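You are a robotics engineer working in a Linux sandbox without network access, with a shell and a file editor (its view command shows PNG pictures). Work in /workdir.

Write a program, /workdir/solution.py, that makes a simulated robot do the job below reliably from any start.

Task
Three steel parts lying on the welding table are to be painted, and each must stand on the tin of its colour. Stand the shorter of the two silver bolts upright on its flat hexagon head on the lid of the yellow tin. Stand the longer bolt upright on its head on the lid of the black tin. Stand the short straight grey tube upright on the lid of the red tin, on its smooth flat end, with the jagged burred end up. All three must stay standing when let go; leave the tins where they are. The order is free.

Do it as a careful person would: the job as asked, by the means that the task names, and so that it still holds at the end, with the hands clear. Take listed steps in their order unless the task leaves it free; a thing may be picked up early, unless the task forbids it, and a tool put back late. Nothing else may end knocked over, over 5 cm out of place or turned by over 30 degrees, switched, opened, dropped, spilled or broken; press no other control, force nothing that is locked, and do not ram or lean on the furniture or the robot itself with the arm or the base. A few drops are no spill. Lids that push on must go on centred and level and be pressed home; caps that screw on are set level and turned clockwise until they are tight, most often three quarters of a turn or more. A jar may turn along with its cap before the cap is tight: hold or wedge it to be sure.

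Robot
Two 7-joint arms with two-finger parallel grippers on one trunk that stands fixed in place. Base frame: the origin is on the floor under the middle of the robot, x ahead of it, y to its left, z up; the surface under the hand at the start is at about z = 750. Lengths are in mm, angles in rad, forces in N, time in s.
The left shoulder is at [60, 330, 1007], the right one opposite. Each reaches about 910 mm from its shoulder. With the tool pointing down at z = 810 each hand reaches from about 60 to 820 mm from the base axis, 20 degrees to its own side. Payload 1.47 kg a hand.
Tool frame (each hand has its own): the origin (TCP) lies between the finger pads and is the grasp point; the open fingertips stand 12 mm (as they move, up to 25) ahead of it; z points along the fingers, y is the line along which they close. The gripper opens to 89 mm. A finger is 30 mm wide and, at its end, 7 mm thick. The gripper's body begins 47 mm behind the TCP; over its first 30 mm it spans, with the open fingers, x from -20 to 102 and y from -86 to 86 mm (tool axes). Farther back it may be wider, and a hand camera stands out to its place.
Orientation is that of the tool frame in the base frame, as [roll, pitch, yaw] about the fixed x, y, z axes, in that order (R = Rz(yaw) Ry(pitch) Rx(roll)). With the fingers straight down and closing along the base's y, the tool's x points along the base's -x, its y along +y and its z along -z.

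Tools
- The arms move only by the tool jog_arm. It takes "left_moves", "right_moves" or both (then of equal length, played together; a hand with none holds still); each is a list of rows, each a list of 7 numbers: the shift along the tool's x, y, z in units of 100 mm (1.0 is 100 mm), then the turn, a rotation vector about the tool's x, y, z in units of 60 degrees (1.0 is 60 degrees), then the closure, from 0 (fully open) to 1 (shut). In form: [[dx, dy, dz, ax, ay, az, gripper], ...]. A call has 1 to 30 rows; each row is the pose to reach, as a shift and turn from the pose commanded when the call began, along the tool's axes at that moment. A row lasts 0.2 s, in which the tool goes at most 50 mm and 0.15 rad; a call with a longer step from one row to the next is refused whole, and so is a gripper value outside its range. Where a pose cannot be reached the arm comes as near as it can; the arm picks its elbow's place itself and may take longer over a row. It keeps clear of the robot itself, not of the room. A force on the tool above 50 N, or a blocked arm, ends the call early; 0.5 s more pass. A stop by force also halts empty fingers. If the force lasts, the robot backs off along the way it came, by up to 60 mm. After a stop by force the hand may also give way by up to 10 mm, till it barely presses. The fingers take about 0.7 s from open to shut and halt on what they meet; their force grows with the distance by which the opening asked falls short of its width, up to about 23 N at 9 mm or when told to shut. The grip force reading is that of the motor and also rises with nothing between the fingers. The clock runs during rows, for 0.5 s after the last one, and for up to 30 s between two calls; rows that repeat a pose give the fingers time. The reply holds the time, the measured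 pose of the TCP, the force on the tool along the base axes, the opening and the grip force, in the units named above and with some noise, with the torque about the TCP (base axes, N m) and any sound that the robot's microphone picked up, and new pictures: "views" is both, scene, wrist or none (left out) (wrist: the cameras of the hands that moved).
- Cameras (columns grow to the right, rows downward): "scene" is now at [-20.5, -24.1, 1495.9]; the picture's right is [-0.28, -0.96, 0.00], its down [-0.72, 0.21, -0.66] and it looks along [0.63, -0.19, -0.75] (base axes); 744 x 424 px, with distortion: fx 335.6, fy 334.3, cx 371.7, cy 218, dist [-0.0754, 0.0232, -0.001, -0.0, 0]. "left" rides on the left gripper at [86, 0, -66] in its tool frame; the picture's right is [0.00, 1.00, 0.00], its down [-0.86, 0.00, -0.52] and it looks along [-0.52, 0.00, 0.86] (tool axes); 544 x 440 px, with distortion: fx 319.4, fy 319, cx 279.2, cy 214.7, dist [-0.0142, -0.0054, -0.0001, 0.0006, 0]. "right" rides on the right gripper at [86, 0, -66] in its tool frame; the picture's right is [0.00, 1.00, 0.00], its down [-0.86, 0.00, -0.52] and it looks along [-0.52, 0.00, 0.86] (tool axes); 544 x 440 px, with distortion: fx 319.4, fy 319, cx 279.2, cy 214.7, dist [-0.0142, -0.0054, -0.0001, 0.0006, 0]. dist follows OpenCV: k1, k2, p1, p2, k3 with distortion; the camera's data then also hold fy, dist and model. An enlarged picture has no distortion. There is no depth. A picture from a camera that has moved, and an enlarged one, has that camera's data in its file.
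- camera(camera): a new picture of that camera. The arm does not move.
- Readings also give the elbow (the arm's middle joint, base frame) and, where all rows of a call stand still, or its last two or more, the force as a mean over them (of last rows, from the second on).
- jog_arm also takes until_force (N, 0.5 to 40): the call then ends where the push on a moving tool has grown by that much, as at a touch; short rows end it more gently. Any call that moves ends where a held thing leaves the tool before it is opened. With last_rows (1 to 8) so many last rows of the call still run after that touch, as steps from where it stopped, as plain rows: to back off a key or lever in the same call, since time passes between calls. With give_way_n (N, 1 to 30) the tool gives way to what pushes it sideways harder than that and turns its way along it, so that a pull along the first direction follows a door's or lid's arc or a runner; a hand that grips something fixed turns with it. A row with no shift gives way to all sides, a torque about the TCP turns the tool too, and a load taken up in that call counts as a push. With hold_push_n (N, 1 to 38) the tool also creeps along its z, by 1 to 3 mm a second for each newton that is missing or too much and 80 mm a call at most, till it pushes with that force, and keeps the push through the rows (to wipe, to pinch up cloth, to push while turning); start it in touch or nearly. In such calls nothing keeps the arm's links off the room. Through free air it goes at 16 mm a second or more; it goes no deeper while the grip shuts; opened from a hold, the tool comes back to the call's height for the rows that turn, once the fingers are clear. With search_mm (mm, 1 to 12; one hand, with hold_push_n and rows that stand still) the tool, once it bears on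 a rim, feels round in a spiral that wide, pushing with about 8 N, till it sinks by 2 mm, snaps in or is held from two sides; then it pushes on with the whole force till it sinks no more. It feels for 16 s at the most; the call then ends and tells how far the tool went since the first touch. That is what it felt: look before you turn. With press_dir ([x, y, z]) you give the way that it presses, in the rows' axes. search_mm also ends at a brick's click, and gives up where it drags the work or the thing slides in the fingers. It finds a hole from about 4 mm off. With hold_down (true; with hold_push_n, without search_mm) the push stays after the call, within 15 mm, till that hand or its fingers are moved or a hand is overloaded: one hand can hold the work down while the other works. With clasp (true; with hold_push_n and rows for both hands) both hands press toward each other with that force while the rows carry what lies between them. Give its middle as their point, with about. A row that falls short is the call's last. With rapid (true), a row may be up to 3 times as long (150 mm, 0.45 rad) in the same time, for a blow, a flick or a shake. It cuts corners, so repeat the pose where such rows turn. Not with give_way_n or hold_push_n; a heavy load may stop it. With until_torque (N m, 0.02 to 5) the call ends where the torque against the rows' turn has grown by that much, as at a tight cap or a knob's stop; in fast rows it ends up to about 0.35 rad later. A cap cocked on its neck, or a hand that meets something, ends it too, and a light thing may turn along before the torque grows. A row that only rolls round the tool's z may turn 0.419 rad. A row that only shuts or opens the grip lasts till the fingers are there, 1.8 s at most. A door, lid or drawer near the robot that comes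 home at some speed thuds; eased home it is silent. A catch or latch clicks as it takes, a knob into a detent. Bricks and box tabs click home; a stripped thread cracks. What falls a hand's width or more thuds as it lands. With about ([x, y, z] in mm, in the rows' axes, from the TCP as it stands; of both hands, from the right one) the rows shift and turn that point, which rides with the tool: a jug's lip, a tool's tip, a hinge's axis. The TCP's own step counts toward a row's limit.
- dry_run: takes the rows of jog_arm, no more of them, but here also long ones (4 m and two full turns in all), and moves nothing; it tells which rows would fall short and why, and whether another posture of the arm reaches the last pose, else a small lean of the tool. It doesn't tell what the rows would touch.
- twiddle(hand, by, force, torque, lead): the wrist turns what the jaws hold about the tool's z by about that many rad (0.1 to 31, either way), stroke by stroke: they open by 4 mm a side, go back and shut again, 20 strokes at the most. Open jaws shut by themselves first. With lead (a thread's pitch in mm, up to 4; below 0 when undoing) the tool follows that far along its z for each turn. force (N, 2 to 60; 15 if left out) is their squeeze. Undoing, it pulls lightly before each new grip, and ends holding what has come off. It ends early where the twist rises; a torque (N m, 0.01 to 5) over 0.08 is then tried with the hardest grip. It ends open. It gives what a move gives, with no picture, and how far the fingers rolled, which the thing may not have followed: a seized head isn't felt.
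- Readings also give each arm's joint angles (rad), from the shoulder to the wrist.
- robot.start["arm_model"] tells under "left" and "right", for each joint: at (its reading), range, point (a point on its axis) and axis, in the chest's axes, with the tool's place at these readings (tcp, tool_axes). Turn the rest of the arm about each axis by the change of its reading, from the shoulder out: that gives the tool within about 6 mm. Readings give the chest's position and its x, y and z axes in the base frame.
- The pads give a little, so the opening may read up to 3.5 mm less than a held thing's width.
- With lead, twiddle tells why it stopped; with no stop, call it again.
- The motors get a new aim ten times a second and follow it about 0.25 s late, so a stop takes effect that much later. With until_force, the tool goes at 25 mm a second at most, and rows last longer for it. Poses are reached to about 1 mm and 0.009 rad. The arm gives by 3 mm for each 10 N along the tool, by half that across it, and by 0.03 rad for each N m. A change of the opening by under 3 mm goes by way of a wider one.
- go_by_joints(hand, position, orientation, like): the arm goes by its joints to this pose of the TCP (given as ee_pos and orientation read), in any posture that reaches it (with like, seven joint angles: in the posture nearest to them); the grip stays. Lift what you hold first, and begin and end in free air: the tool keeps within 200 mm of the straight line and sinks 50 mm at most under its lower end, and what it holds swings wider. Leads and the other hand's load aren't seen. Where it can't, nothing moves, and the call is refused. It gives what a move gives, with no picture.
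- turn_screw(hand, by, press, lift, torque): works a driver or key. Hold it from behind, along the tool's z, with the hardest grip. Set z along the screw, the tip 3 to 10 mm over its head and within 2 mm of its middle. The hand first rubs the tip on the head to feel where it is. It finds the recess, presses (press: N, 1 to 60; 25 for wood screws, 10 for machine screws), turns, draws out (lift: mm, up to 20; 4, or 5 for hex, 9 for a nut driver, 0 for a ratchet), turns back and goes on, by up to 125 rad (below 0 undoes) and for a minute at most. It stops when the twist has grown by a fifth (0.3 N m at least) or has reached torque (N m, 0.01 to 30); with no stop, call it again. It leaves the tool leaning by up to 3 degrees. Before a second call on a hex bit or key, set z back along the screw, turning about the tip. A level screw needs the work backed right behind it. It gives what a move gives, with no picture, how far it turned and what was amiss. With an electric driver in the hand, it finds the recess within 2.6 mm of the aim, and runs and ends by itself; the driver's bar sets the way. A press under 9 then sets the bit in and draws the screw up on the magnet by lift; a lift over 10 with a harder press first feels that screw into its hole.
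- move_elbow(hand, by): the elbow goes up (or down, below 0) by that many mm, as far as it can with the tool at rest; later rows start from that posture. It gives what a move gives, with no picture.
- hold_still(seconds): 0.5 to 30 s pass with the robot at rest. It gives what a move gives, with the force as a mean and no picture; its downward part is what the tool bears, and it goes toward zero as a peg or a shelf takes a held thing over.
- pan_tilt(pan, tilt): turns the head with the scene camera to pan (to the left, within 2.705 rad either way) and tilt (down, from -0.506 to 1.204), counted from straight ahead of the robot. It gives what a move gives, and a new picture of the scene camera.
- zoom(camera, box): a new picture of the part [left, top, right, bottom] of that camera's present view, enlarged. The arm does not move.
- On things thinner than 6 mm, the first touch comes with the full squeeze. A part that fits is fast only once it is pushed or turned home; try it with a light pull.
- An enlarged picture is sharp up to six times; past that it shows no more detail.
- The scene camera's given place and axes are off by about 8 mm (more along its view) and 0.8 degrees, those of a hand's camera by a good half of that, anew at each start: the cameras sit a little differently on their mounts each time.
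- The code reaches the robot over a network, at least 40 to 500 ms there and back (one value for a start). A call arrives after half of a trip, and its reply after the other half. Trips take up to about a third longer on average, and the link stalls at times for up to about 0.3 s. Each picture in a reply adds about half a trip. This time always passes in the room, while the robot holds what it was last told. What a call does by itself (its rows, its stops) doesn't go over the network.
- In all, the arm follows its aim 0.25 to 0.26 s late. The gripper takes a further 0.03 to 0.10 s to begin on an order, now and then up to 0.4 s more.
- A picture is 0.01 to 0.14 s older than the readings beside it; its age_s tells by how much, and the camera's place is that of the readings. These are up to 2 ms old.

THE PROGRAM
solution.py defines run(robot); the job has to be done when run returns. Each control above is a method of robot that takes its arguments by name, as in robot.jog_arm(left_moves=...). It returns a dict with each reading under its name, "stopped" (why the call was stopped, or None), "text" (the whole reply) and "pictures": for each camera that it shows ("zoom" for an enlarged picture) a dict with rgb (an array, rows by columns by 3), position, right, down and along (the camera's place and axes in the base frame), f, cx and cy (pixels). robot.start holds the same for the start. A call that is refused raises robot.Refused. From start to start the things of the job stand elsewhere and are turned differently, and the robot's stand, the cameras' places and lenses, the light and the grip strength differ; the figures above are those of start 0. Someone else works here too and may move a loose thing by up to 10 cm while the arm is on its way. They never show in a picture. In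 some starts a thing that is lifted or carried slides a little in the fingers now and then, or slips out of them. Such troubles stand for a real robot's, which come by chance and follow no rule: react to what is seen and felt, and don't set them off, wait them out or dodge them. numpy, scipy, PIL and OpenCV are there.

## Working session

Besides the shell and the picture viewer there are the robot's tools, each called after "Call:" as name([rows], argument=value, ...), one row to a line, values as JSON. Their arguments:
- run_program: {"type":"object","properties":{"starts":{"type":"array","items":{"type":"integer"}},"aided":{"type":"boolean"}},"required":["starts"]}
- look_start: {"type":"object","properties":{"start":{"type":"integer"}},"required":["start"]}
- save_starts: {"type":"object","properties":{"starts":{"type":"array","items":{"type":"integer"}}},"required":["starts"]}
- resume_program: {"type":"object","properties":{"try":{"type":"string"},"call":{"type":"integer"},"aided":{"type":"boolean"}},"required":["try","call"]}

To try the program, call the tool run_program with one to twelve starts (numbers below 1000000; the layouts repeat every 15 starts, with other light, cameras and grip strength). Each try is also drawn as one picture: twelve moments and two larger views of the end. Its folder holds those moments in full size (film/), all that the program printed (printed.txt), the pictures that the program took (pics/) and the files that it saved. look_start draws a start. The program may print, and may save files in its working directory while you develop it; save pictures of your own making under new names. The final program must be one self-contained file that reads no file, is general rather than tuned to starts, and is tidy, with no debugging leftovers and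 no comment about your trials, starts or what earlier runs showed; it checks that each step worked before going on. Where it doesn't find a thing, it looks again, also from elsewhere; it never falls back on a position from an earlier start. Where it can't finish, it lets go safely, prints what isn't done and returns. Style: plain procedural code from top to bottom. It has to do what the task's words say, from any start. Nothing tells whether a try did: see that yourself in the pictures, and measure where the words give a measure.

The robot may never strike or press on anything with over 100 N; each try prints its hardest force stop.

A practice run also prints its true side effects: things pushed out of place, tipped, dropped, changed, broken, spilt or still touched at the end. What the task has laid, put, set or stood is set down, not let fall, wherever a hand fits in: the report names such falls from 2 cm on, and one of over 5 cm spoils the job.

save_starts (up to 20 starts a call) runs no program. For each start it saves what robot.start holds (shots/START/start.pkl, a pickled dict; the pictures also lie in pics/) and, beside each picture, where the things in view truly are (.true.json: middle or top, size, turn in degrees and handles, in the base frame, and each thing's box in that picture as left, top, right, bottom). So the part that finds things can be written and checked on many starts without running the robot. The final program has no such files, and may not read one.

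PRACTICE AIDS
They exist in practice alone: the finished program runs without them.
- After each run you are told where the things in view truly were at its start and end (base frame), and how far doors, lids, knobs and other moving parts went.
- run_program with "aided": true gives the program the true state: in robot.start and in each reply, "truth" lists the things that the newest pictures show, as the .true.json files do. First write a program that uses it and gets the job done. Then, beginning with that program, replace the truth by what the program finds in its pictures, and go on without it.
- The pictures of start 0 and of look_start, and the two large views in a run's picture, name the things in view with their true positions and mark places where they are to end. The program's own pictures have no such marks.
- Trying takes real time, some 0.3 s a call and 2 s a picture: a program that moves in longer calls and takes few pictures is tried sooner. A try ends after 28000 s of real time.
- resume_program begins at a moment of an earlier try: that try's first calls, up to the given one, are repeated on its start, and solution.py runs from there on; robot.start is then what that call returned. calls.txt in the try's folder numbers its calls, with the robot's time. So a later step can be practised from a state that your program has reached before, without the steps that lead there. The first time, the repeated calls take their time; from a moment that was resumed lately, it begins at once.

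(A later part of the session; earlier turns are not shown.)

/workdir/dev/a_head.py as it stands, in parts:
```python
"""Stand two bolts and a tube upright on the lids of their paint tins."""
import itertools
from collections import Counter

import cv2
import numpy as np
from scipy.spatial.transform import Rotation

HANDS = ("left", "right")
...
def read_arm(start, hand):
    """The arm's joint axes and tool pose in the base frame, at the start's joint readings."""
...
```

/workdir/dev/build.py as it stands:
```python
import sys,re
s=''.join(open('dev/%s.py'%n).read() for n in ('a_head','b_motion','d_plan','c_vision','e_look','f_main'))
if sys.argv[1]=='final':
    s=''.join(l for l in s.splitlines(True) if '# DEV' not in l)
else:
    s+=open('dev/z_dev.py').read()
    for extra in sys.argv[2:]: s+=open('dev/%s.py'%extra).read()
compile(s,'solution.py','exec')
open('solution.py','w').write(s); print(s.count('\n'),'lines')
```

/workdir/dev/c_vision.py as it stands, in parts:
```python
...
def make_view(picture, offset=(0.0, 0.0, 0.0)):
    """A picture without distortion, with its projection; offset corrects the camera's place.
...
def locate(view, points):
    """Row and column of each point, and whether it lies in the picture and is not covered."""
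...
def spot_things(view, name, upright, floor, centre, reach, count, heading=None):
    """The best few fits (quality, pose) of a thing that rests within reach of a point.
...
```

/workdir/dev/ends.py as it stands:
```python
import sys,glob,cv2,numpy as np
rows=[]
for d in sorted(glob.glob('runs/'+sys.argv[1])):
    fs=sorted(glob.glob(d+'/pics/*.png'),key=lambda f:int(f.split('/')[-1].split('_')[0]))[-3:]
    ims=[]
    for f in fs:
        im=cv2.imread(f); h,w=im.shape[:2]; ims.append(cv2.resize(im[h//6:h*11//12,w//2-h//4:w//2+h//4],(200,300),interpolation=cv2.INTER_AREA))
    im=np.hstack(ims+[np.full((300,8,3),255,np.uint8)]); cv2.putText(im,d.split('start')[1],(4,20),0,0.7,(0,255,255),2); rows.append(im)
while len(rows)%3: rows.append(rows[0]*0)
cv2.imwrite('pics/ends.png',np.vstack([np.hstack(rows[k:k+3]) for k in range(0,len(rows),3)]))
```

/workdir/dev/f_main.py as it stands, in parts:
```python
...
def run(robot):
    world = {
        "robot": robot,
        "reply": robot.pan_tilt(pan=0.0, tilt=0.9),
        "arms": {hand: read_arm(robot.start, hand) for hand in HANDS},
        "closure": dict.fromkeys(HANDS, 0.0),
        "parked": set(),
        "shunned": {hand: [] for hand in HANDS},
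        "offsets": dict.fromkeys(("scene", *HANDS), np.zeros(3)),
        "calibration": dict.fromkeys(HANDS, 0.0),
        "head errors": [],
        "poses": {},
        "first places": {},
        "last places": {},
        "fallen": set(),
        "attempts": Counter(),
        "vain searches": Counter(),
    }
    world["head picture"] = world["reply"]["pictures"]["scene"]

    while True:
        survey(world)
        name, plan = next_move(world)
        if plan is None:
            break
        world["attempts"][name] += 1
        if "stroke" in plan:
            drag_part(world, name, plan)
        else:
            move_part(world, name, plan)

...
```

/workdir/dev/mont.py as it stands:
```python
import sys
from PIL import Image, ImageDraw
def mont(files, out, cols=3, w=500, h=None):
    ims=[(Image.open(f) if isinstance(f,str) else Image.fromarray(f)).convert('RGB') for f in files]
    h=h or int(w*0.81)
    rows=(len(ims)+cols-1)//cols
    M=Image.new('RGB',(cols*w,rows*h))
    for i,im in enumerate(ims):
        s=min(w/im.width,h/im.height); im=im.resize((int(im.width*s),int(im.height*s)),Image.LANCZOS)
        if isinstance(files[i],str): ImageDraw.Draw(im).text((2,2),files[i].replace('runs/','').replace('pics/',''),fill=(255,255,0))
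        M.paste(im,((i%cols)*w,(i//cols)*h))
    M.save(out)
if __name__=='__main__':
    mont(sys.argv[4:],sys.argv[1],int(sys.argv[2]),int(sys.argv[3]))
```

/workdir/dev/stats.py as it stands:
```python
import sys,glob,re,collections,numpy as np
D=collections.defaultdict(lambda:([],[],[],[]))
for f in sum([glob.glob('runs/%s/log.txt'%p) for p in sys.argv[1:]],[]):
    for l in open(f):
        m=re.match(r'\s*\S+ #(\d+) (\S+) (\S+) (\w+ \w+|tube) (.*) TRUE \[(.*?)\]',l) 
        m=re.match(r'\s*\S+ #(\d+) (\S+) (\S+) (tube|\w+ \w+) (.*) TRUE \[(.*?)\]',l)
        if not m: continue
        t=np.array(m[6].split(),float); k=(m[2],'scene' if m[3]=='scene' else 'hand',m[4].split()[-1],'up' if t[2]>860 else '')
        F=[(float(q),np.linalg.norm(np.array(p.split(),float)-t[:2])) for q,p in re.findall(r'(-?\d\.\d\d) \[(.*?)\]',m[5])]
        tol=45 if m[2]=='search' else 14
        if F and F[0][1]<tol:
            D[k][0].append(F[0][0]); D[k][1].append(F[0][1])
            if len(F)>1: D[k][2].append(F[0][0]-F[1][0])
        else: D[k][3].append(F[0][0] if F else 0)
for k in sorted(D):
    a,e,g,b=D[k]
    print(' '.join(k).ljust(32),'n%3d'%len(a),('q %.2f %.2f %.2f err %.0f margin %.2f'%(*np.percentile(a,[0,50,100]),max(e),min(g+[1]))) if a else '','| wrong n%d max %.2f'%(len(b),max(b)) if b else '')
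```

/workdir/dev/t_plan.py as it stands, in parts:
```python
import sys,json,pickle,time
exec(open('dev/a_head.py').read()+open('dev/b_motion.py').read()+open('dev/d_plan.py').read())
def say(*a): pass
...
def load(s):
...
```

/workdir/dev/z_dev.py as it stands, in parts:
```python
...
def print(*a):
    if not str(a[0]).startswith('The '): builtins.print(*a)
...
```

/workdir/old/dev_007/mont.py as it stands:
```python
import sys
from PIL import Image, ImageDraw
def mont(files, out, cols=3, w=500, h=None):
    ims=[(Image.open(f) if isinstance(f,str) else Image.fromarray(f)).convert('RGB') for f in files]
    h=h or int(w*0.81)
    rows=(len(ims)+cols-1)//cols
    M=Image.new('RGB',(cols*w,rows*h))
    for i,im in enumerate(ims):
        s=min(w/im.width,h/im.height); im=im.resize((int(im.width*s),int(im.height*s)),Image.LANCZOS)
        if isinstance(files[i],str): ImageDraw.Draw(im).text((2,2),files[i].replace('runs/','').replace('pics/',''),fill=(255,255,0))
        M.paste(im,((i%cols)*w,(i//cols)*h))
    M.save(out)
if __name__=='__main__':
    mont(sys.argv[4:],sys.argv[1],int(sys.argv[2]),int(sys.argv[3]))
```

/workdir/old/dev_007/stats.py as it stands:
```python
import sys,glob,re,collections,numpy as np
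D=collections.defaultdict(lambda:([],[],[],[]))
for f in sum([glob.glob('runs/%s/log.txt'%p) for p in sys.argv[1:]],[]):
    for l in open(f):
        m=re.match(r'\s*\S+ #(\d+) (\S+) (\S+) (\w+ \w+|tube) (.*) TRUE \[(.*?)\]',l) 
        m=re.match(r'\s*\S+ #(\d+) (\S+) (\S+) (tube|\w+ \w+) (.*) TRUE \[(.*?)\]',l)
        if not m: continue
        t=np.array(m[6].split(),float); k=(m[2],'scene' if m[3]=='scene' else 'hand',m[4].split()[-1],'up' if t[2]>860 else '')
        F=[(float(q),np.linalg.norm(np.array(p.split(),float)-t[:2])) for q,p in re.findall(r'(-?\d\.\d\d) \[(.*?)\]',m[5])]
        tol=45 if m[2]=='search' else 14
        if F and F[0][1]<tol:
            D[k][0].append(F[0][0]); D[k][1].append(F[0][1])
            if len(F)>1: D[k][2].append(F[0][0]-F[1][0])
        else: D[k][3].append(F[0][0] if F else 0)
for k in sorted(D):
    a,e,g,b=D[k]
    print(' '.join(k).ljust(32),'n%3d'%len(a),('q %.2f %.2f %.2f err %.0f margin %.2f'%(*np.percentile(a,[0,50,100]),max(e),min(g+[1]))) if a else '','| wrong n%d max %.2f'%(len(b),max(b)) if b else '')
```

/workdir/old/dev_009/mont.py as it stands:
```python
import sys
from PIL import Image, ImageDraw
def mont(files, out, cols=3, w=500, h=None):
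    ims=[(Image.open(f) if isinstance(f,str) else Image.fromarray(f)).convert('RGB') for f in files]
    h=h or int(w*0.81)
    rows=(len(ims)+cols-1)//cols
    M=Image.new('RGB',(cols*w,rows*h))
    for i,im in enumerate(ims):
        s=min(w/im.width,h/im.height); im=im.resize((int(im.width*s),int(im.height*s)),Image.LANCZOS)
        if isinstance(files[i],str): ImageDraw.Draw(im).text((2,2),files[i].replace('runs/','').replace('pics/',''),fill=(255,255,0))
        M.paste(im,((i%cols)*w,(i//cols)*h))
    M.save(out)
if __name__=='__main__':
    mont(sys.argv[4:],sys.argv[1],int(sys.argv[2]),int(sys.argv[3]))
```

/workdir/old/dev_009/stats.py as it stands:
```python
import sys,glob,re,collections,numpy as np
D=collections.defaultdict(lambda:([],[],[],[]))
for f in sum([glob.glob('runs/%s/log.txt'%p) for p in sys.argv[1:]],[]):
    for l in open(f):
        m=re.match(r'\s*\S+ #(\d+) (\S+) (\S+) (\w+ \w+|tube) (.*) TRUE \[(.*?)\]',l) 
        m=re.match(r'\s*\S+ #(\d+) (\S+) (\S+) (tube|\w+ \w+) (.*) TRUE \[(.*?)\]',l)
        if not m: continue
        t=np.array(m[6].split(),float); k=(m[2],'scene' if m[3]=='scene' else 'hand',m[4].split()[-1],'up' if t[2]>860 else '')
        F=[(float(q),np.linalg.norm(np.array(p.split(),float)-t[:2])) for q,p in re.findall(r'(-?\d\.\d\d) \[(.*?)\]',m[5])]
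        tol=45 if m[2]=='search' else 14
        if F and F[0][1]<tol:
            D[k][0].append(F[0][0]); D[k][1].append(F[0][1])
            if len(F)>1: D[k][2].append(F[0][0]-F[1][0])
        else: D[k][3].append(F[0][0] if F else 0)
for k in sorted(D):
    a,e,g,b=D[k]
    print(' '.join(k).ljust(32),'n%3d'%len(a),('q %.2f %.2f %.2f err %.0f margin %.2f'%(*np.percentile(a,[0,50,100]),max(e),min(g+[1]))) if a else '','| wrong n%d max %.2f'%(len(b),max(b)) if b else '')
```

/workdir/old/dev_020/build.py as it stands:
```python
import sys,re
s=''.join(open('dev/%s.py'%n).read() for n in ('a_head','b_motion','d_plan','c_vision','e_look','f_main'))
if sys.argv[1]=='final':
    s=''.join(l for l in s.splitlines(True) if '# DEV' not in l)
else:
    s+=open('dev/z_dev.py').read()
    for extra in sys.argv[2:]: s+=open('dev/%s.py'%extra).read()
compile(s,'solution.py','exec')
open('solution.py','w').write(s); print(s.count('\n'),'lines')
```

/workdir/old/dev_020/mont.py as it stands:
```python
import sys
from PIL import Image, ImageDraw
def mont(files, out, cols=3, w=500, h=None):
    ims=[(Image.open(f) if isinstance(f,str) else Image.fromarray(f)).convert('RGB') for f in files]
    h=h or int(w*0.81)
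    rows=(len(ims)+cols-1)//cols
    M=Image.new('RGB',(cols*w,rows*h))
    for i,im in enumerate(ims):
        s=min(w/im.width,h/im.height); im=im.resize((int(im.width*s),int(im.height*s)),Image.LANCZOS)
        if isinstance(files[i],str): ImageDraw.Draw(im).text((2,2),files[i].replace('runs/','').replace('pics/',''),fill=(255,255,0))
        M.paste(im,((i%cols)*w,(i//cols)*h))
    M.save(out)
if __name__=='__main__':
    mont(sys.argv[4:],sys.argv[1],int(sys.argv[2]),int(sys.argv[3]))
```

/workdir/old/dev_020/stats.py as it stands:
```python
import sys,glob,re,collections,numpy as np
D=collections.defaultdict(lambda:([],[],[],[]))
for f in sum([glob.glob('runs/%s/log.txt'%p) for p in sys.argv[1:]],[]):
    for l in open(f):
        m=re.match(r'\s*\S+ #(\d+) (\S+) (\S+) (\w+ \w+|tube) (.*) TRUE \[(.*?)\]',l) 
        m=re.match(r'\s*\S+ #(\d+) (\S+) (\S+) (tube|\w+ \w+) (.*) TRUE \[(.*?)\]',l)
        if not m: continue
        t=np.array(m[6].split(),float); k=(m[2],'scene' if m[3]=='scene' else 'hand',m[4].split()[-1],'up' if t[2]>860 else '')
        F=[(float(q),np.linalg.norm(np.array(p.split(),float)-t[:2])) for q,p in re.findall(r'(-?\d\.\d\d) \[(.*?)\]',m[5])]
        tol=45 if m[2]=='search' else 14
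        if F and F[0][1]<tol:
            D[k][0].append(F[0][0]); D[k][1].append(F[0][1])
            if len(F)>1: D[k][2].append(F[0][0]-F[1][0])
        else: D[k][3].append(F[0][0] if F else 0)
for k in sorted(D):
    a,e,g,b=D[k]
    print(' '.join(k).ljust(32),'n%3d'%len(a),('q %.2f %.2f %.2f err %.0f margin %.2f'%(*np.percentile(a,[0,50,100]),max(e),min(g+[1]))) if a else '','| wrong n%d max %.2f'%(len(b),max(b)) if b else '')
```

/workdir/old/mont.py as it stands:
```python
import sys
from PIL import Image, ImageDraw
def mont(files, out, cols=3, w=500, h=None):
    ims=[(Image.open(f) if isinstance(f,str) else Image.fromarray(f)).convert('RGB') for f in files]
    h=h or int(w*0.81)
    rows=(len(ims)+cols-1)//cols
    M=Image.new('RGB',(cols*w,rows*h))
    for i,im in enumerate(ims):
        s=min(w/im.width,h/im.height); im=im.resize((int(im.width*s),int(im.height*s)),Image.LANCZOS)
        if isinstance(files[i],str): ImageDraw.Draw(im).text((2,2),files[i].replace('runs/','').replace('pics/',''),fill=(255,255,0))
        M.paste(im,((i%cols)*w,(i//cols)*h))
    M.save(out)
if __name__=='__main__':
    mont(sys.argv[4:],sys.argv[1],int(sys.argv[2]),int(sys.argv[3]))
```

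```bash
cd /workdir; python3 dev/stats.py '022*'; for s in 208 210; do grep -B5 -A3 FAILED runs/022_start$s/log.txt | grep -v route | cut -c1-190; echo; done
```

```text
inspect hand bolt                n 38 q 0.60 0.64 0.72 err 3 margin 0.00 | wrong n2 max 0.01
inspect hand tin                 n 36 q 0.58 0.69 0.78 err 4 margin 0.55 
inspect hand tube                n 17 q 0.63 0.70 0.73 err 4 margin 0.00 
is_still_there scene bolt        n 53 q 0.52 0.63 0.72 err 8 margin 0.00 
is_still_there scene bolt up     n 78 q 0.50 0.63 0.69 err 12 margin 0.02 
is_still_there scene tin         n216 q 0.54 0.74 0.86 err 11 margin 0.38 
is_still_there scene tube        n 38 q 0.63 0.69 0.72 err 10 margin 0.58 
is_still_there scene tube up     n 29 q 0.49 0.65 0.68 err 9 margin 0.05 
refit16 hand tin                 n 36 q 0.37 0.51 0.70 err 7 margin 0.14 
refit18 hand bolt                n 52 q 0.53 0.62 0.71 err 4 margin 0.00 | wrong n1 max 0.10
refit18 hand tube                n 18 q 0.58 0.66 0.72 err 2 margin 0.00 
refit8 hand bolt                 n 52 q 0.35 0.58 0.68 err 11 margin 0.00 
refit8 hand tube                 n 16 q 0.33 0.39 0.62 err 13 margin 0.00 | wrong n2 max 0.40
search_head scene bolt           n 38 q 0.36 0.51 0.65 err 10 margin 0.02 
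search_head scene tin            n 32 q 0.54 0.69 0.80 err 12 margin 0.33 | wrong n18 max 0.70
search_head scene tube           n 18 q 0.42 0.61 0.71 err 10 margin 0.16 | wrong n4 max 0.28
  65.3    . r swing 0.03 [518.1, -190.5, 910.4] miss 1.0 0.002 gap 27.7 0.0 F [-0.1, -1.0, 0.1] q [ 0.22  0.15  0.07  2.01  0.01  1.06 -2.88]  
  69.3    . r jog 16 [516.6, -191.2, 834.1] miss 1.7 0.002 gap 27.7 0.0 F [0.4, 0.8, 0.2] q [ 0.22  0.26  0.07  2.1   0.    0.86 -2.87]  
  69.3 #13 refit18 right short bolt 0.10 [ 532 -218] 0; 0.07 [ 510 -206] -11  TRUE [ 530 -101  759] yaw -97 tilt 95
  71.6    . r jog 5 [516.8, -193.6, 899.0] miss 2.4 0.003 gap 27.7 0.1 F [-1.0, 0.4, -0.4] q [ 0.2   0.16  0.08  2.04  0.01  1.03 -2.88]  
  71.6 TAKE FAILED
  73.5    . r swing 0.04 [525.3, -225.2, 957.4] miss 0.7 0.002 gap 27.7 0.1 F [0.7, -0.3, 0.7] q [ 0.04  0.23 -0.04  1.82  0.48  1.41 -2.25]  
  75.1    . r fingers [525.4, -225.6, 957.9]  gap 88.5 0.2 F [0.6, 0.5, -1.0] q [ 0.04  0.23 -0.04  1.82  0.48  1.41 -2.26]  

 387.3    . l jog 8 [686.4, 90.8, 779.4] miss 1.1 0.003 gap 28.0 0.1 F [0.1, 0.2, 0.1] q [ 0.37  0.87  0.01  1.32 -0.07  0.91 -2.38]  
 389.7    . l jog 18 [686.1, 90.3, 776.0] miss 10.6 0.000 gap 28.0 0.1 F [0.5, -0.3, 0.1] q [ 0.37  0.87  0.01  1.32 -0.07  0.9  -2.37] stopped in row 9 (left hand): the force on the tool ch
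 390.6    . l jog 1 [685.8, 91.6, 777.3] miss 0.1 0.009 gap 28.0 0.1 F [-0.1, 0.1, 0.2] q [ 0.37  0.87  0.01  1.32 -0.07  0.9  -2.37]  
 390.6 #83 refit8 left long bolt 0.41 [684  91] -164; 0.37 [681  93] -154  TRUE [694  96 759] yaw -70 tilt 93
 392.6    . l jog 5 [685.4, 92.3, 841.7] miss 1.0 0.000 gap 28.0 0.0 F [0.9, 0.4, 0.0] q [ 0.36  0.78  0.02  1.29 -0.07  1.03 -2.37]  
 392.6 TAKE FAILED
 395.2    . l swing 0.01 [379.3, 428.9, 1069.8] miss 0.8 0.003 gap 28.0 0.0 F [-0.3, 0.5, 0.2] q [-0.3  -0.49 -0.    2.21 -0.    1.42 -1.34]  
```

```bash
cd /workdir; python3 - <<'E'
p='dev/a_head.py'; s=open(p).read()
s=s.replace('''"""Stand two bolts and a tube upright on the lids of their paint tins."""
''','''"""Stand two bolts and a tube upright on the lids of their paint tins.

Tins and parts are found by fitting their outlines to the pictures of the head and the hands.
A part is gripped across its axis, turned upright and lowered onto its lid till it bears; one
that lies badly for this is first laid down anew. After each move everything is looked at again.
"""
''')
open(p,'w').write(s)
p='dev/f_main.py'; s=open(p).read()
a=s.index('    world = {'); b=s.index('    world["head picture"]')
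s=s[:a]+'''    world = {
        "robot": robot,
        "reply": robot.pan_tilt(pan=0.0, tilt=0.9),
        "arms": {hand: read_arm(robot.start, hand) for hand in HANDS},
        "closure": dict.fromkeys(HANDS, 0.0),
        "parked": set(),
        # Tool poses at which a step has failed, so that the next plan takes another.
        "shunned": {hand: [] for hand in HANDS},
        # Corrections to the cameras' places, and what they rest on.
        "offsets": dict.fromkeys(("scene", *HANDS), np.zeros(3)),
        "calibration": dict.fromkeys(HANDS, 0.0),
        "head errors": [],
        # Where the things are, where they were first seen and where they went missing.
        "poses": {},
        "first places": {},
        "last places": {},
        # Parts that were not set down by hand; however they have landed, they are taken again.
        "fallen": set(),
        "attempts": Counter(),
        "vain searches": Counter(),
    }
'''+s[b:]
open(p,'w').write(s)
E
python3 dev/build.py final; awk 'length>120' solution.py; grep -n -E "say\(|log\(world|note\(|DEV|global |open\(|truth" solution.py; tail -48 solution.py | tail -22; mkdir -p old/dev_023; cp dev/*.py old/dev_023/; cp solution.py old/final_023.py
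```

```text
1325 lines
        "fallen": set(),
        "attempts": Counter(),
        "vain searches": Counter(),
    }
    world["head picture"] = world["reply"]["pictures"]["scene"]

    while True:
        survey(world)
        name, plan = next_move(world)
        if plan is None:
            break
        world["attempts"][name] += 1
        if "stroke" in plan:
            drag_part(world, name, plan)
        else:
            move_part(world, name, plan)

    for hand in HANDS:
        park(world, hand)
    for name, part in PARTS.items():
        if not is_done(world, name):
            print(f"Not done: the {name} was not seen standing on the {part['tin']}.")
```

Call:
run_program(starts=[307,308,309,310,311,312,313,314,315,316,317,318])

```text
start 307: the program ran to its end; ended at 341 s after 171 calls; force stops 0; side effects: none; picture: runs/023_start307/film.png
truly, at the start (base frame, mm): 40 mm hex bolt middle [554.0, -140.0, 759.0], turned -90.0 degrees; yellow enamel tin middle [873.0, -89.0, 800.0], turned -155.0 degrees; 55 mm hex bolt middle [562.0, 0.0, 759.0], turned -90.0 degrees; black enamel tin middle [686.0, 162.0, 800.0], turned 81.0 degrees; tube stub middle [465.0, 180.0, 767.0], turned -90.0 degrees; primer tin middle [658.0, 291.0, 800.0], turned -11.0 degrees; tube handle middle [733.0, -386.0, 764.0], turned -148.0 degrees
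truly, at the end (base frame, mm): 40 mm hex bolt middle [873.0, -87.0, 874.0], turned -94.0 degrees; yellow enamel tin middle [873.0, -89.0, 800.0], turned -155.0 degrees; 55 mm hex bolt middle [686.0, 163.0, 882.0], turned -79.0 degrees; black enamel tin middle [686.0, 162.0, 800.0], turned 81.0 degrees; tube stub middle [659.0, 291.0, 905.0], turned 144.0 degrees; primer tin middle [658.0, 291.0, 800.0], turned -11.0 degrees
truly, parts that move: locking pliers lever turns from 0 (shut) to 30 (open) degrees: 0 at the start, 0 to 0 on the way, 0 at the end; locking pliers lever turns from 0 (shut) to 30 (open) degrees: 0 at the start, 0 to 0 on the way, 0 at the end; locking pliers lever turns from 0 (shut) to 30 (open) degrees: 0 at the start, 0 to 0 on the way, 0 at the end

start 308: the program ran to its end; ended at 253 s after 163 calls; force stops 0; side effects: none; picture: runs/023_start308/film.png
truly, at the start (base frame, mm): 40 mm hex bolt middle [554.0, -190.0, 759.0], turned -90.0 degrees; yellow enamel tin middle [774.0, -187.0, 800.0], turned -44.0 degrees; 55 mm hex bolt middle [562.0, -50.0, 759.0], turned -90.0 degrees; black enamel tin middle [786.0, -40.0, 800.0], turned -36.0 degrees; tube stub middle [465.0, 130.0, 767.0], turned -90.0 degrees; primer tin middle [783.0, 142.0, 800.0], turned -92.0 degrees; tube handle middle [733.0, -436.0, 764.0], turned -148.0 degrees
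truly, at the end (base frame, mm): 40 mm hex bolt middle [776.0, -188.0, 874.0], turned -118.0 degrees; yellow enamel tin middle [774.0, -187.0, 800.0], turned -44.0 degrees; 55 mm hex bolt middle [785.0, -42.0, 882.0], turned -78.0 degrees; black enamel tin middle [786.0, -40.0, 800.0], turned -36.0 degrees; tube stub middle [783.0, 141.0, 905.0], turned 79.0 degrees; primer tin middle [783.0, 142.0, 800.0], turned -92.0 degrees
truly, parts that move: locking pliers lever turns from 0 (shut) to 30 (open) degrees: 0 at the start, 0 to 0 on the way, 0 at the end; locking pliers lever turns from 0 (shut) to 30 (open) degrees: 0 at the start, 0 to 0 on the way, 0 at the end; locking pliers lever turns from 0 (shut) to 30 (open) degrees: 0 at the start, 0 to 0 on the way, 0 at the end
The long bolt could not be taken where it was seen; looking again.

start 309: the program ran to its end; ended at 330 s after 188 calls; force stops 0; side effects: none; picture: runs/023_start309/film.png
truly, at the start (base frame, mm): 40 mm hex bolt middle [454.0, -140.0, 759.0], turned -90.0 degrees; yellow enamel tin middle [816.0, -127.0, 800.0], turned 145.0 degrees; 55 mm hex bolt middle [462.0, 0.0, 759.0], turned -90.0 degrees; black enamel tin middle [551.0, -133.0, 800.0], turned 33.0 degrees; tube stub middle [365.0, 180.0, 767.0], turned -90.0 degrees; primer tin middle [512.0, 128.0, 800.0], turned 173.0 degrees; tube handle middle [633.0, -386.0, 764.0], turned -148.0 degrees
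truly, at the end (base frame, mm): 40 mm hex bolt middle [817.0, -128.0, 874.0], turned -150.0 degrees; yellow enamel tin middle [816.0, -127.0, 800.0], turned 145.0 degrees; 55 mm hex bolt middle [601.0, -105.0, 882.0], turned 14.0 degrees; black enamel tin middle [603.0, -102.0, 800.0], turned 36.0 degrees; tube stub middle [510.0, 129.0, 905.0], turned -121.0 degrees; primer tin middle [512.0, 128.0, 800.0], turned 173.0 degrees; tube handle middle [633.0, -386.0, 764.0], turned -148.0 degrees
truly, parts that move: locking pliers lever turns from 0 (shut) to 30 (open) degrees: 0 at the start, 0 to 0 on the way, 0 at the end
The short bolt slipped out of the fingers; looking for it.
The long bolt slipped out of the fingers; looking for it.

start 310: the program ran to its end; ended at 379 s after 235 calls; force stops 0; side effects: none; picture: runs/023_start310/film.png
truly, at the start (base frame, mm): 40 mm hex bolt middle [454.0, -140.0, 759.0], turned -90.0 degrees; yellow enamel tin middle [691.0, -132.0, 800.0], turned 40.0 degrees; 55 mm hex bolt middle [462.0, 0.0, 759.0], turned -90.0 degrees; black enamel tin middle [630.0, 52.0, 800.0], turned 110.0 degrees; tube stub middle [365.0, 180.0, 767.0], turned -90.0 degrees; primer tin middle [785.0, 60.0, 800.0], turned -147.0 degrees
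truly, at the end (base frame, mm): 40 mm hex bolt middle [692.0, -132.0, 874.0], turned -126.0 degrees; yellow enamel tin middle [691.0, -132.0, 800.0], turned 40.0 degrees; 55 mm hex bolt middle [630.0, 54.0, 882.0], turned -150.0 degrees; black enamel tin middle [630.0, 52.0, 800.0], turned 110.0 degrees; tube stub middle [783.0, 63.0, 905.0], turned 178.0 degrees; primer tin middle [785.0, 60.0, 800.0], turned -147.0 degrees; tube handle middle [634.0, -385.0, 764.0], turned -148.0 degrees
truly, parts that move: locking pliers lever turns from 0 (shut) to 30 (open) degrees: 0 at the start, 0 to 0 on the way, 0 at the end; locking pliers lever turns from 0 (shut) to 30 (open) degrees: 0 at the start, 0 to 0 on the way, 0 at the end; locking pliers lever turns from 0 (shut) to 30 (open) degrees: 0 at the start, 0 to 0 on the way, 0 at the end; locking pliers lever turns from 0 (shut) to 30 (open) degrees: 0 at the start, 0 to 0 on the way, 0 at the end
The tube slipped out of the fingers; looking for it.
The short bolt slipped out of the fingers; looking for it.
The long bolt slipped out of the fingers; looking for it.
The long bolt slipped out of the fingers; looking for it.
The long bolt slipped out of the fingers; looking for it.

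start 311: the program ran to its end; ended at 244 s after 141 calls; force stops 0; side effects: none; picture: runs/023_start311/film.png
truly, at the start (base frame, mm): 40 mm hex bolt middle [504.0, -90.0, 759.0], turned -90.0 degrees; yellow enamel tin middle [809.0, -125.0, 800.0], turned 90.0 degrees; 55 mm hex bolt middle [512.0, 50.0, 759.0], turned -90.0 degrees; black enamel tin middle [734.0, 0.0, 800.0], turned -156.0 degrees; tube stub middle [415.0, 230.0, 767.0], turned -90.0 degrees; primer tin middle [640.0, 187.0, 800.0], turned 74.0 degrees; tube handle middle [683.0, -336.0, 764.0], turned -148.0 degrees
truly, at the end (base frame, mm): 40 mm hex bolt middle [809.0, -125.0, 874.0], turned -102.0 degrees; yellow enamel tin middle [809.0, -125.0, 800.0], turned 90.0 degrees; 55 mm hex bolt middle [736.0, 1.0, 882.0], turned -54.0 degrees; black enamel tin middle [734.0, 0.0, 800.0], turned -156.0 degrees; tube stub middle [640.0, 186.0, 905.0], turned -152.0 degrees; primer tin middle [640.0, 187.0, 800.0], turned 74.0 degrees; tube handle middle [683.0, -336.0, 764.0], turned -148.0 degrees; clevis arm middle [552.0, -705.0, 777.0], turned -86.0 degrees
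truly, parts that move: locking pliers lever turns from 0 (shut) to 30 (open) degrees: 0 at the start, 0 to 0 on the way, 0 at the end
The long bolt slipped out of the fingers; looking for it.

start 312: the program ran to its end; ended at 213 s after 140 calls; force stops 0; side effects: none; picture: runs/023_start312/film.png
truly, at the start (base frame, mm): 40 mm hex bolt middle [404.0, -90.0, 759.0], turned -90.0 degrees; yellow enamel tin middle [613.0, -114.0, 800.0], turned 60.0 degrees; 55 mm hex bolt middle [412.0, 50.0, 759.0], turned -90.0 degrees; black enamel tin middle [780.0, -53.0, 800.0], turned 11.0 degrees; tube stub middle [315.0, 230.0, 767.0], turned -90.0 degrees; primer tin middle [647.0, 279.0, 800.0], turned 92.0 degrees
truly, at the end (base frame, mm): 40 mm hex bolt middle [614.0, -114.0, 874.0], turned -62.0 degrees; yellow enamel tin middle [613.0, -114.0, 800.0], turned 60.0 degrees; 55 mm hex bolt middle [782.0, -55.0, 882.0], turned -125.0 degrees; black enamel tin middle [780.0, -53.0, 800.0], turned 11.0 degrees; tube stub middle [648.0, 276.0, 905.0], turned 64.0 degrees; primer tin middle [647.0, 279.0, 800.0], turned 92.0 degrees; tube handle middle [584.0, -335.0, 764.0], turned -148.0 degrees; clevis arm middle [452.0, -705.0, 777.0], turned -86.0 degrees
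truly, parts that move: locking pliers lever turns from 0 (shut) to 30 (open) degrees: 0 at the start, 0 to 0 on the way, 0 at the end; locking pliers lever turns from 0 (shut) to 30 (open) degrees: 0 at the start, 0 to 0 on the way, 0 at the end; locking pliers lever turns from 0 (shut) to 30 (open) degrees: 0 at the start, 0 to 0 on the way, 0 at the end; locking pliers lever turns from 0 (shut) to 30 (open) degrees: 0 at the start, 0 to 0 on the way, 0 at the end; locking pliers lever turns from 0 (shut) to 30 (open) degrees: 0 at the start, 0 to 0 on the way, 0 at the end

start 313: the program ran to its end; ended at 381 s after 222 calls; force stops 0; side effects: none; picture: runs/023_start313/film.png
truly, at the start (base frame, mm): 40 mm hex bolt middle [504.0, -190.0, 759.0], turned -90.0 degrees; yellow enamel tin middle [791.0, -121.0, 800.0], turned -158.0 degrees; 55 mm hex bolt middle [512.0, -50.0, 759.0], turned -90.0 degrees; black enamel tin middle [641.0, -187.0, 800.0], turned -173.0 degrees; tube stub middle [415.0, 130.0, 767.0], turned -90.0 degrees; primer tin middle [751.0, 87.0, 800.0], turned -10.0 degrees
truly, at the end (base frame, mm): 40 mm hex bolt middle [791.0, -121.0, 874.0], turned -162.0 degrees; yellow enamel tin middle [791.0, -121.0, 800.0], turned -158.0 degrees; 55 mm hex bolt middle [640.0, -185.0, 882.0], turned -174.0 degrees; black enamel tin middle [641.0, -187.0, 800.0], turned -173.0 degrees; tube stub middle [750.0, 87.0, 905.0], turned -119.0 degrees; primer tin middle [751.0, 87.0, 800.0], turned -10.0 degrees; tube handle middle [683.0, -436.0, 764.0], turned -148.0 degrees
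truly, parts that move: locking pliers lever turns from 0 (shut) to 30 (open) degrees: 0 at the start, 0 to 0 on the way, 0 at the end; locking pliers lever turns from 0 (shut) to 30 (open) degrees: 0 at the start, 0 to 0 on the way, 0 at the end; locking pliers lever turns from 0 (shut) to 30 (open) degrees: 0 at the start, 0 to 0 on the way, 0 at the end; tube tote handle turns from 0 (shut) to 95 (open) degrees: 0 at the start, 0 to 0 on the way, 0 at the end; locking pliers lever turns from 0 (shut) to 30 (open) degrees: 0 at the start, 0 to 0 on the way, 0 at the end; locking pliers lever turns from 0 (shut) to 30 (open) degrees: 0 at the start, 0 to 0 on the way, 0 at the end
The short bolt slipped out of the fingers; looking for it.
The short bolt slipped out of the fingers; looking for it.
The tube slipped out of the fingers; looking for it.

start 314: the program ran to its end; ended at 286 s after 160 calls; force stops 0; side effects: none; picture: runs/023_start314/film.png
truly, at the start (base frame, mm): 40 mm hex bolt middle [554.0, -140.0, 759.0], turned -90.0 degrees; yellow enamel tin middle [692.0, -141.0, 800.0], turned -174.0 degrees; 55 mm hex bolt middle [562.0, 0.0, 759.0], turned -90.0 degrees; black enamel tin middle [832.0, -39.0, 800.0], turned -104.0 degrees; tube stub middle [465.0, 180.0, 767.0], turned -90.0 degrees; primer tin middle [731.0, 207.0, 800.0], turned 38.0 degrees
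truly, at the end (base frame, mm): 40 mm hex bolt middle [690.0, -140.0, 874.0], turned -78.0 degrees; yellow enamel tin middle [692.0, -141.0, 800.0], turned -174.0 degrees; 55 mm hex bolt middle [831.0, -40.0, 882.0], turned -101.0 degrees; black enamel tin middle [832.0, -39.0, 800.0], turned -104.0 degrees; tube stub middle [730.0, 208.0, 905.0], turned 55.0 degrees; primer tin middle [731.0, 207.0, 800.0], turned 38.0 degrees
truly, parts that move: locking pliers lever turns from 0 (shut) to 30 (open) degrees: 0 at the start, 0 to 0 on the way, 0 at the end; locking pliers lever turns from 0 (shut) to 30 (open) degrees: 0 at the start, 0 to 0 on the way, 0 at the end; locking pliers lever turns from 0 (shut) to 30 (open) degrees: 0 at the start, 0 to 0 on the way, 0 at the end; locking pliers lever turns from 0 (shut) to 30 (open) degrees: 0 at the start, 0 to 0 on the way, 0 at the end

start 315: the program ran to its end; ended at 279 s after 169 calls; force stops 0; side effects: none; picture: runs/023_start315/film.png
truly, at the start (base frame, mm): 40 mm hex bolt middle [554.0, -140.0, 759.0], turned -90.0 degrees; yellow enamel tin middle [862.0, -101.0, 800.0], turned 73.0 degrees; 55 mm hex bolt middle [562.0, 0.0, 759.0], turned -90.0 degrees; black enamel tin middle [681.0, -37.0, 800.0], turned -67.0 degrees; tube stub middle [465.0, 180.0, 767.0], turned -90.0 degrees; primer tin middle [765.0, 207.0, 800.0], turned 167.0 degrees
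truly, at the end (base frame, mm): 40 mm hex bolt middle [861.0, -102.0, 874.0], turned -46.0 degrees; yellow enamel tin middle [862.0, -101.0, 800.0], turned 73.0 degrees; 55 mm hex bolt middle [681.0, -37.0, 882.0], turned -54.0 degrees; black enamel tin middle [681.0, -37.0, 800.0], turned -67.0 degrees; tube stub middle [761.0, 207.0, 905.0], turned 136.0 degrees; primer tin middle [765.0, 207.0, 800.0], turned 167.0 degrees
truly, parts that move: locking pliers lever turns from 0 (shut) to 30 (open) degrees: 0 at the start, 0 to 0 on the way, 0 at the end; locking pliers lever turns from 0 (shut) to 30 (open) degrees: 0 at the start, 0 to 0 on the way, 0 at the end; locking pliers lever turns from 0 (shut) to 30 (open) degrees: 0 at the start, 0 to 0 on the way, 0 at the end

start 316: the program ran to its end; ended at 383 s after 209 calls; force stops 0; side effects: none; picture: runs/023_start316/film.png
truly, at the start (base frame, mm): 40 mm hex bolt middle [454.0, -140.0, 759.0], turned -90.0 degrees; yellow enamel tin middle [678.0, -150.0, 800.0], turned 145.0 degrees; 55 mm hex bolt middle [462.0, 0.0, 759.0], turned -90.0 degrees; black enamel tin middle [844.0, -49.0, 800.0], turned 116.0 degrees; tube stub middle [365.0, 180.0, 767.0], turned -90.0 degrees; primer tin middle [546.0, 194.0, 800.0], turned 110.0 degrees
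truly, at the end (base frame, mm): 40 mm hex bolt middle [679.0, -152.0, 874.0], turned -144.0 degrees; yellow enamel tin middle [678.0, -150.0, 800.0], turned 145.0 degrees; 55 mm hex bolt middle [847.0, -49.0, 882.0], turned -158.0 degrees; black enamel tin middle [844.0, -49.0, 800.0], turned 116.0 degrees; tube stub middle [547.0, 197.0, 905.0], turned -144.0 degrees; primer tin middle [546.0, 194.0, 800.0], turned 110.0 degrees; tube handle middle [633.0, -386.0, 764.0], turned -148.0 degrees
truly, parts that move: locking pliers lever turns from 0 (shut) to 30 (open) degrees: 0 at the start, 0 to 0 on the way, 0 at the end; locking pliers lever turns from 0 (shut) to 30 (open) degrees: 0 at the start, 0 to 0 on the way, 0 at the end; locking pliers lever turns from 0 (shut) to 30 (open) degrees: 0 at the start, 0 to 0 on the way, 0 at the end; locking pliers lever turns from 0 (shut) to 30 (open) degrees: 0 at the start, 0 to 0 on the way, 0 at the end
The long bolt slipped out of the fingers; looking for it.
The long bolt slipped out of the fingers; looking for it.
The short bolt could not be taken where it was seen; looking again.

start 317: the program ran to its end; ended at 258 s after 160 calls; force stops 0; side effects: none; picture: runs/023_start317/film.png
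truly, at the start (base frame, mm): 40 mm hex bolt middle [554.0, -140.0, 759.0], turned -90.0 degrees; yellow enamel tin middle [848.0, -90.0, 800.0], turned -109.0 degrees; 55 mm hex bolt middle [562.0, 0.0, 759.0], turned -90.0 degrees; black enamel tin middle [706.0, 33.0, 800.0], turned 8.0 degrees; tube stub middle [465.0, 180.0, 767.0], turned -90.0 degrees; primer tin middle [658.0, 318.0, 800.0], turned 17.0 degrees
truly, at the end (base frame, mm): 40 mm hex bolt middle [846.0, -90.0, 874.0], turned -94.0 degrees; yellow enamel tin middle [848.0, -90.0, 800.0], turned -109.0 degrees; 55 mm hex bolt middle [705.0, 32.0, 882.0], turned -118.0 degrees; black enamel tin middle [706.0, 33.0, 800.0], turned 8.0 degrees; tube stub middle [655.0, 315.0, 905.0], turned 144.0 degrees; primer tin middle [658.0, 318.0, 800.0], turned 17.0 degrees
truly, parts that move: locking pliers lever turns from 0 (shut) to 30 (open) degrees: 0 at the start, 0 to 0 on the way, 0 at the end

start 318: the program ran to its end; ended at 270 s after 163 calls; force stops 0; side effects: none; picture: runs/023_start318/film.png
truly, at the start (base frame, mm): 40 mm hex bolt middle [554.0, -190.0, 759.0], turned -90.0 degrees; yellow enamel tin middle [667.0, -69.0, 800.0], turned 92.0 degrees; 55 mm hex bolt middle [562.0, -50.0, 759.0], turned -90.0 degrees; black enamel tin middle [868.0, 100.0, 800.0], turned -35.0 degrees; tube stub middle [465.0, 130.0, 767.0], turned -90.0 degrees; primer tin middle [616.0, 164.0, 800.0], turned -68.0 degrees
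truly, at the end (base frame, mm): 40 mm hex bolt middle [667.0, -69.0, 874.0], turned -150.0 degrees; yellow enamel tin middle [667.0, -69.0, 800.0], turned 92.0 degrees; 55 mm hex bolt middle [867.0, 100.0, 882.0], turned -87.0 degrees; black enamel tin middle [868.0, 100.0, 800.0], turned -35.0 degrees; tube stub middle [616.0, 166.0, 905.0], turned -153.0 degrees; primer tin middle [616.0, 164.0, 800.0], turned -68.0 degrees
truly, parts that move: locking pliers lever turns from 0 (shut) to 30 (open) degrees: 0 at the start, 0 to 0 on the way, 0 at the end; locking pliers lever turns from 0 (shut) to 30 (open) degrees: 0 at the start, 0 to 0 on the way, 0 at the end; locking pliers lever turns from 0 (shut) to 30 (open) degrees: 0 at the start, 0 to 0 on the way, 0 at the end; locking pliers lever turns from 0 (shut) to 30 (open) degrees: 0 at the start, 0 to 0 on the way, 0 at the end
```

```bash
cd /workdir; cat > /tmp/c.py <<'E'
exec(open('dev/common.py').read())
import json
d='runs/023_start309'
calls=open(d+'/calls.txt').read().split('\n')
for f in sorted(glob.glob(d+'/pics/*.png')):
    j=json.load(open(f[:-3]+'json')); j['rgb']=cv2.imread(f)[...,::-1]; j['position']=np.array(j['position'])
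    v=make_view(j); out=[]
    for c in ([551,-133],[603,-102]):
        if not locate(v,np.array([[*c,850.]]))[2][0]: out.append(None); continue
        q=spot_things(v,'black tin',True,750,np.array(c,float),16,1); out.append(round(q[0][0],2))
    if any(o and o>0.33 for o in out): print(f.split('/')[-1][:-4],out,end='; ')
print(j.keys())
E
python3 /tmp/c.py; python3 dev/ends.py '023_*'; ls runs/023_start309/film
```

```text
000_left [0.59, 0.08]; 000_right [0.44, 0.17]; 000_scene [0.36, 0.11]; 001_scene [0.37, 0.11]; 005_zoom [0.56, 0.09]; 011_zoom [0.55, 0.09]; 013_right [0.41, 0.1]; 014_zoom [0.42, 0.1]; 017_zoom [0.55, 0.09]; 023_zoom [0.57, 0.09]; 031_zoom [0.56, 0.09]; 037_zoom [0.56, 0.09]; 064_zoom [0.12, 0.67]; 066_right [0.25, 0.42]; 067_zoom [0.24, 0.41]; 073_zoom [0.15, 0.62]; 076_right [0.14, 0.44]; 100_zoom [0.1, 0.66]; 131_zoom [0.1, 0.66]; 154_zoom [0.1, 0.66]; 160_left [0.09, 0.36]; 179_right [0.13, 0.65]; 182_right [0.27, 0.51]; 189_zoom [0.15, 0.64]; 192_zoom [0.11, 0.64]; 217_zoom [0.15, 0.63]; 220_zoom [0.11, 0.64]; dict_keys(['position', 'right', 'down', 'along', 'f', 'cx', 'cy', 'age_s', 'rgb'])
00_0s.png
01_13s.png
02_42s.png
03_65s.png
04_85s.png
05_106s.png
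06_140s.png
07_166s.png
08_199s.png
09_236s.png
10_296s.png
11_330s.png
```

View /workdir/pics/ends.png

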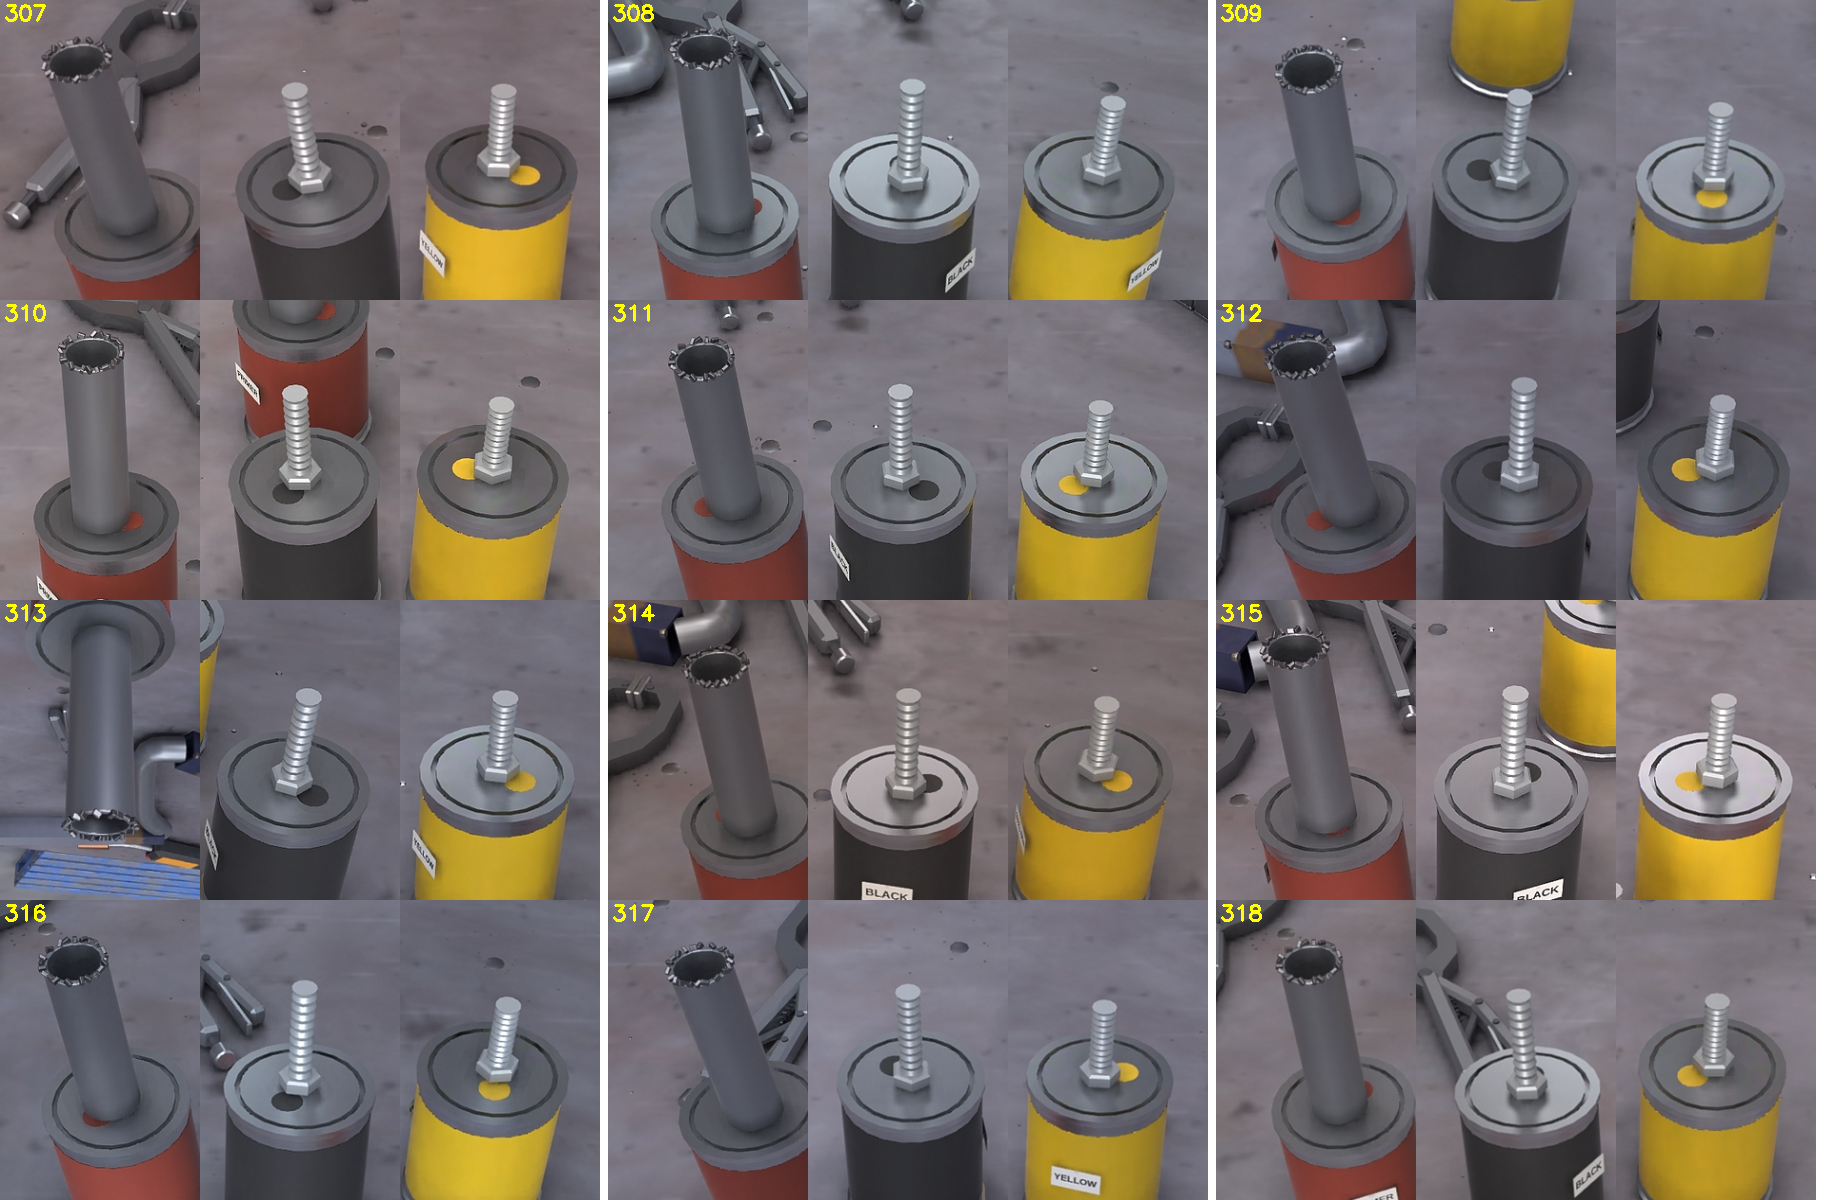

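```bash
cd /workdir; d=runs/023_start309; ls $d/pics/0[3-6]*.png | xargs -n1 basename | tr '\n' ' '; sed -n 26,50p $d/calls.txt | tr '\n' ';'; for f in $d/pics/0[45]*right.json; do python3 -c "
import json,sys; j=json.load(open('$f')); print('$f'[-14:],[round(x) for x in j['position']],[round(x,2) for x in j['along']])"; done; python3 dev/mont.py pics/m.png 3 480 $d/film/03_65s.png $d/film/04_85s.png $d/film/05_106s.png $(ls $d/pics/0[3-5]*right.png | tail -3)
```

```text
031_zoom.png 034_right.png 035_zoom.png 037_zoom.png 040_right.png 041_zoom.png 048_left.png 054_left.png 063_zoom.png 064_zoom.png 066_right.png 067_zoom.png 26 50.2 s go_by_joints;27 50.4 s camera;28 50.6 s zoom;29 53.1 s go_by_joints;30 53.3 s zoom;31 58.2 s go_by_joints;32 58.4 s camera;33 58.7 s zoom;34 63.2 s go_by_joints;35 64.9 s jog_arm;36 67.9 s go_by_joints;37 72.4 s jog_arm;38 72.5 s camera;39 74.3 s jog_arm;40 76.8 s jog_arm;41 79.2 s jog_arm;42 80.0 s jog_arm;43 80.2 s camera;44 82.3 s jog_arm;45 84.0 s jog_arm;46 85.2 s jog_arm;47 86.9 s jog_arm;48 88.6 s jog_arm;49 91.6 s go_by_joints;50 91.8 s zoom;040_right.json [457, -136, 1058] [0.0, -0.0, -1.0]
```

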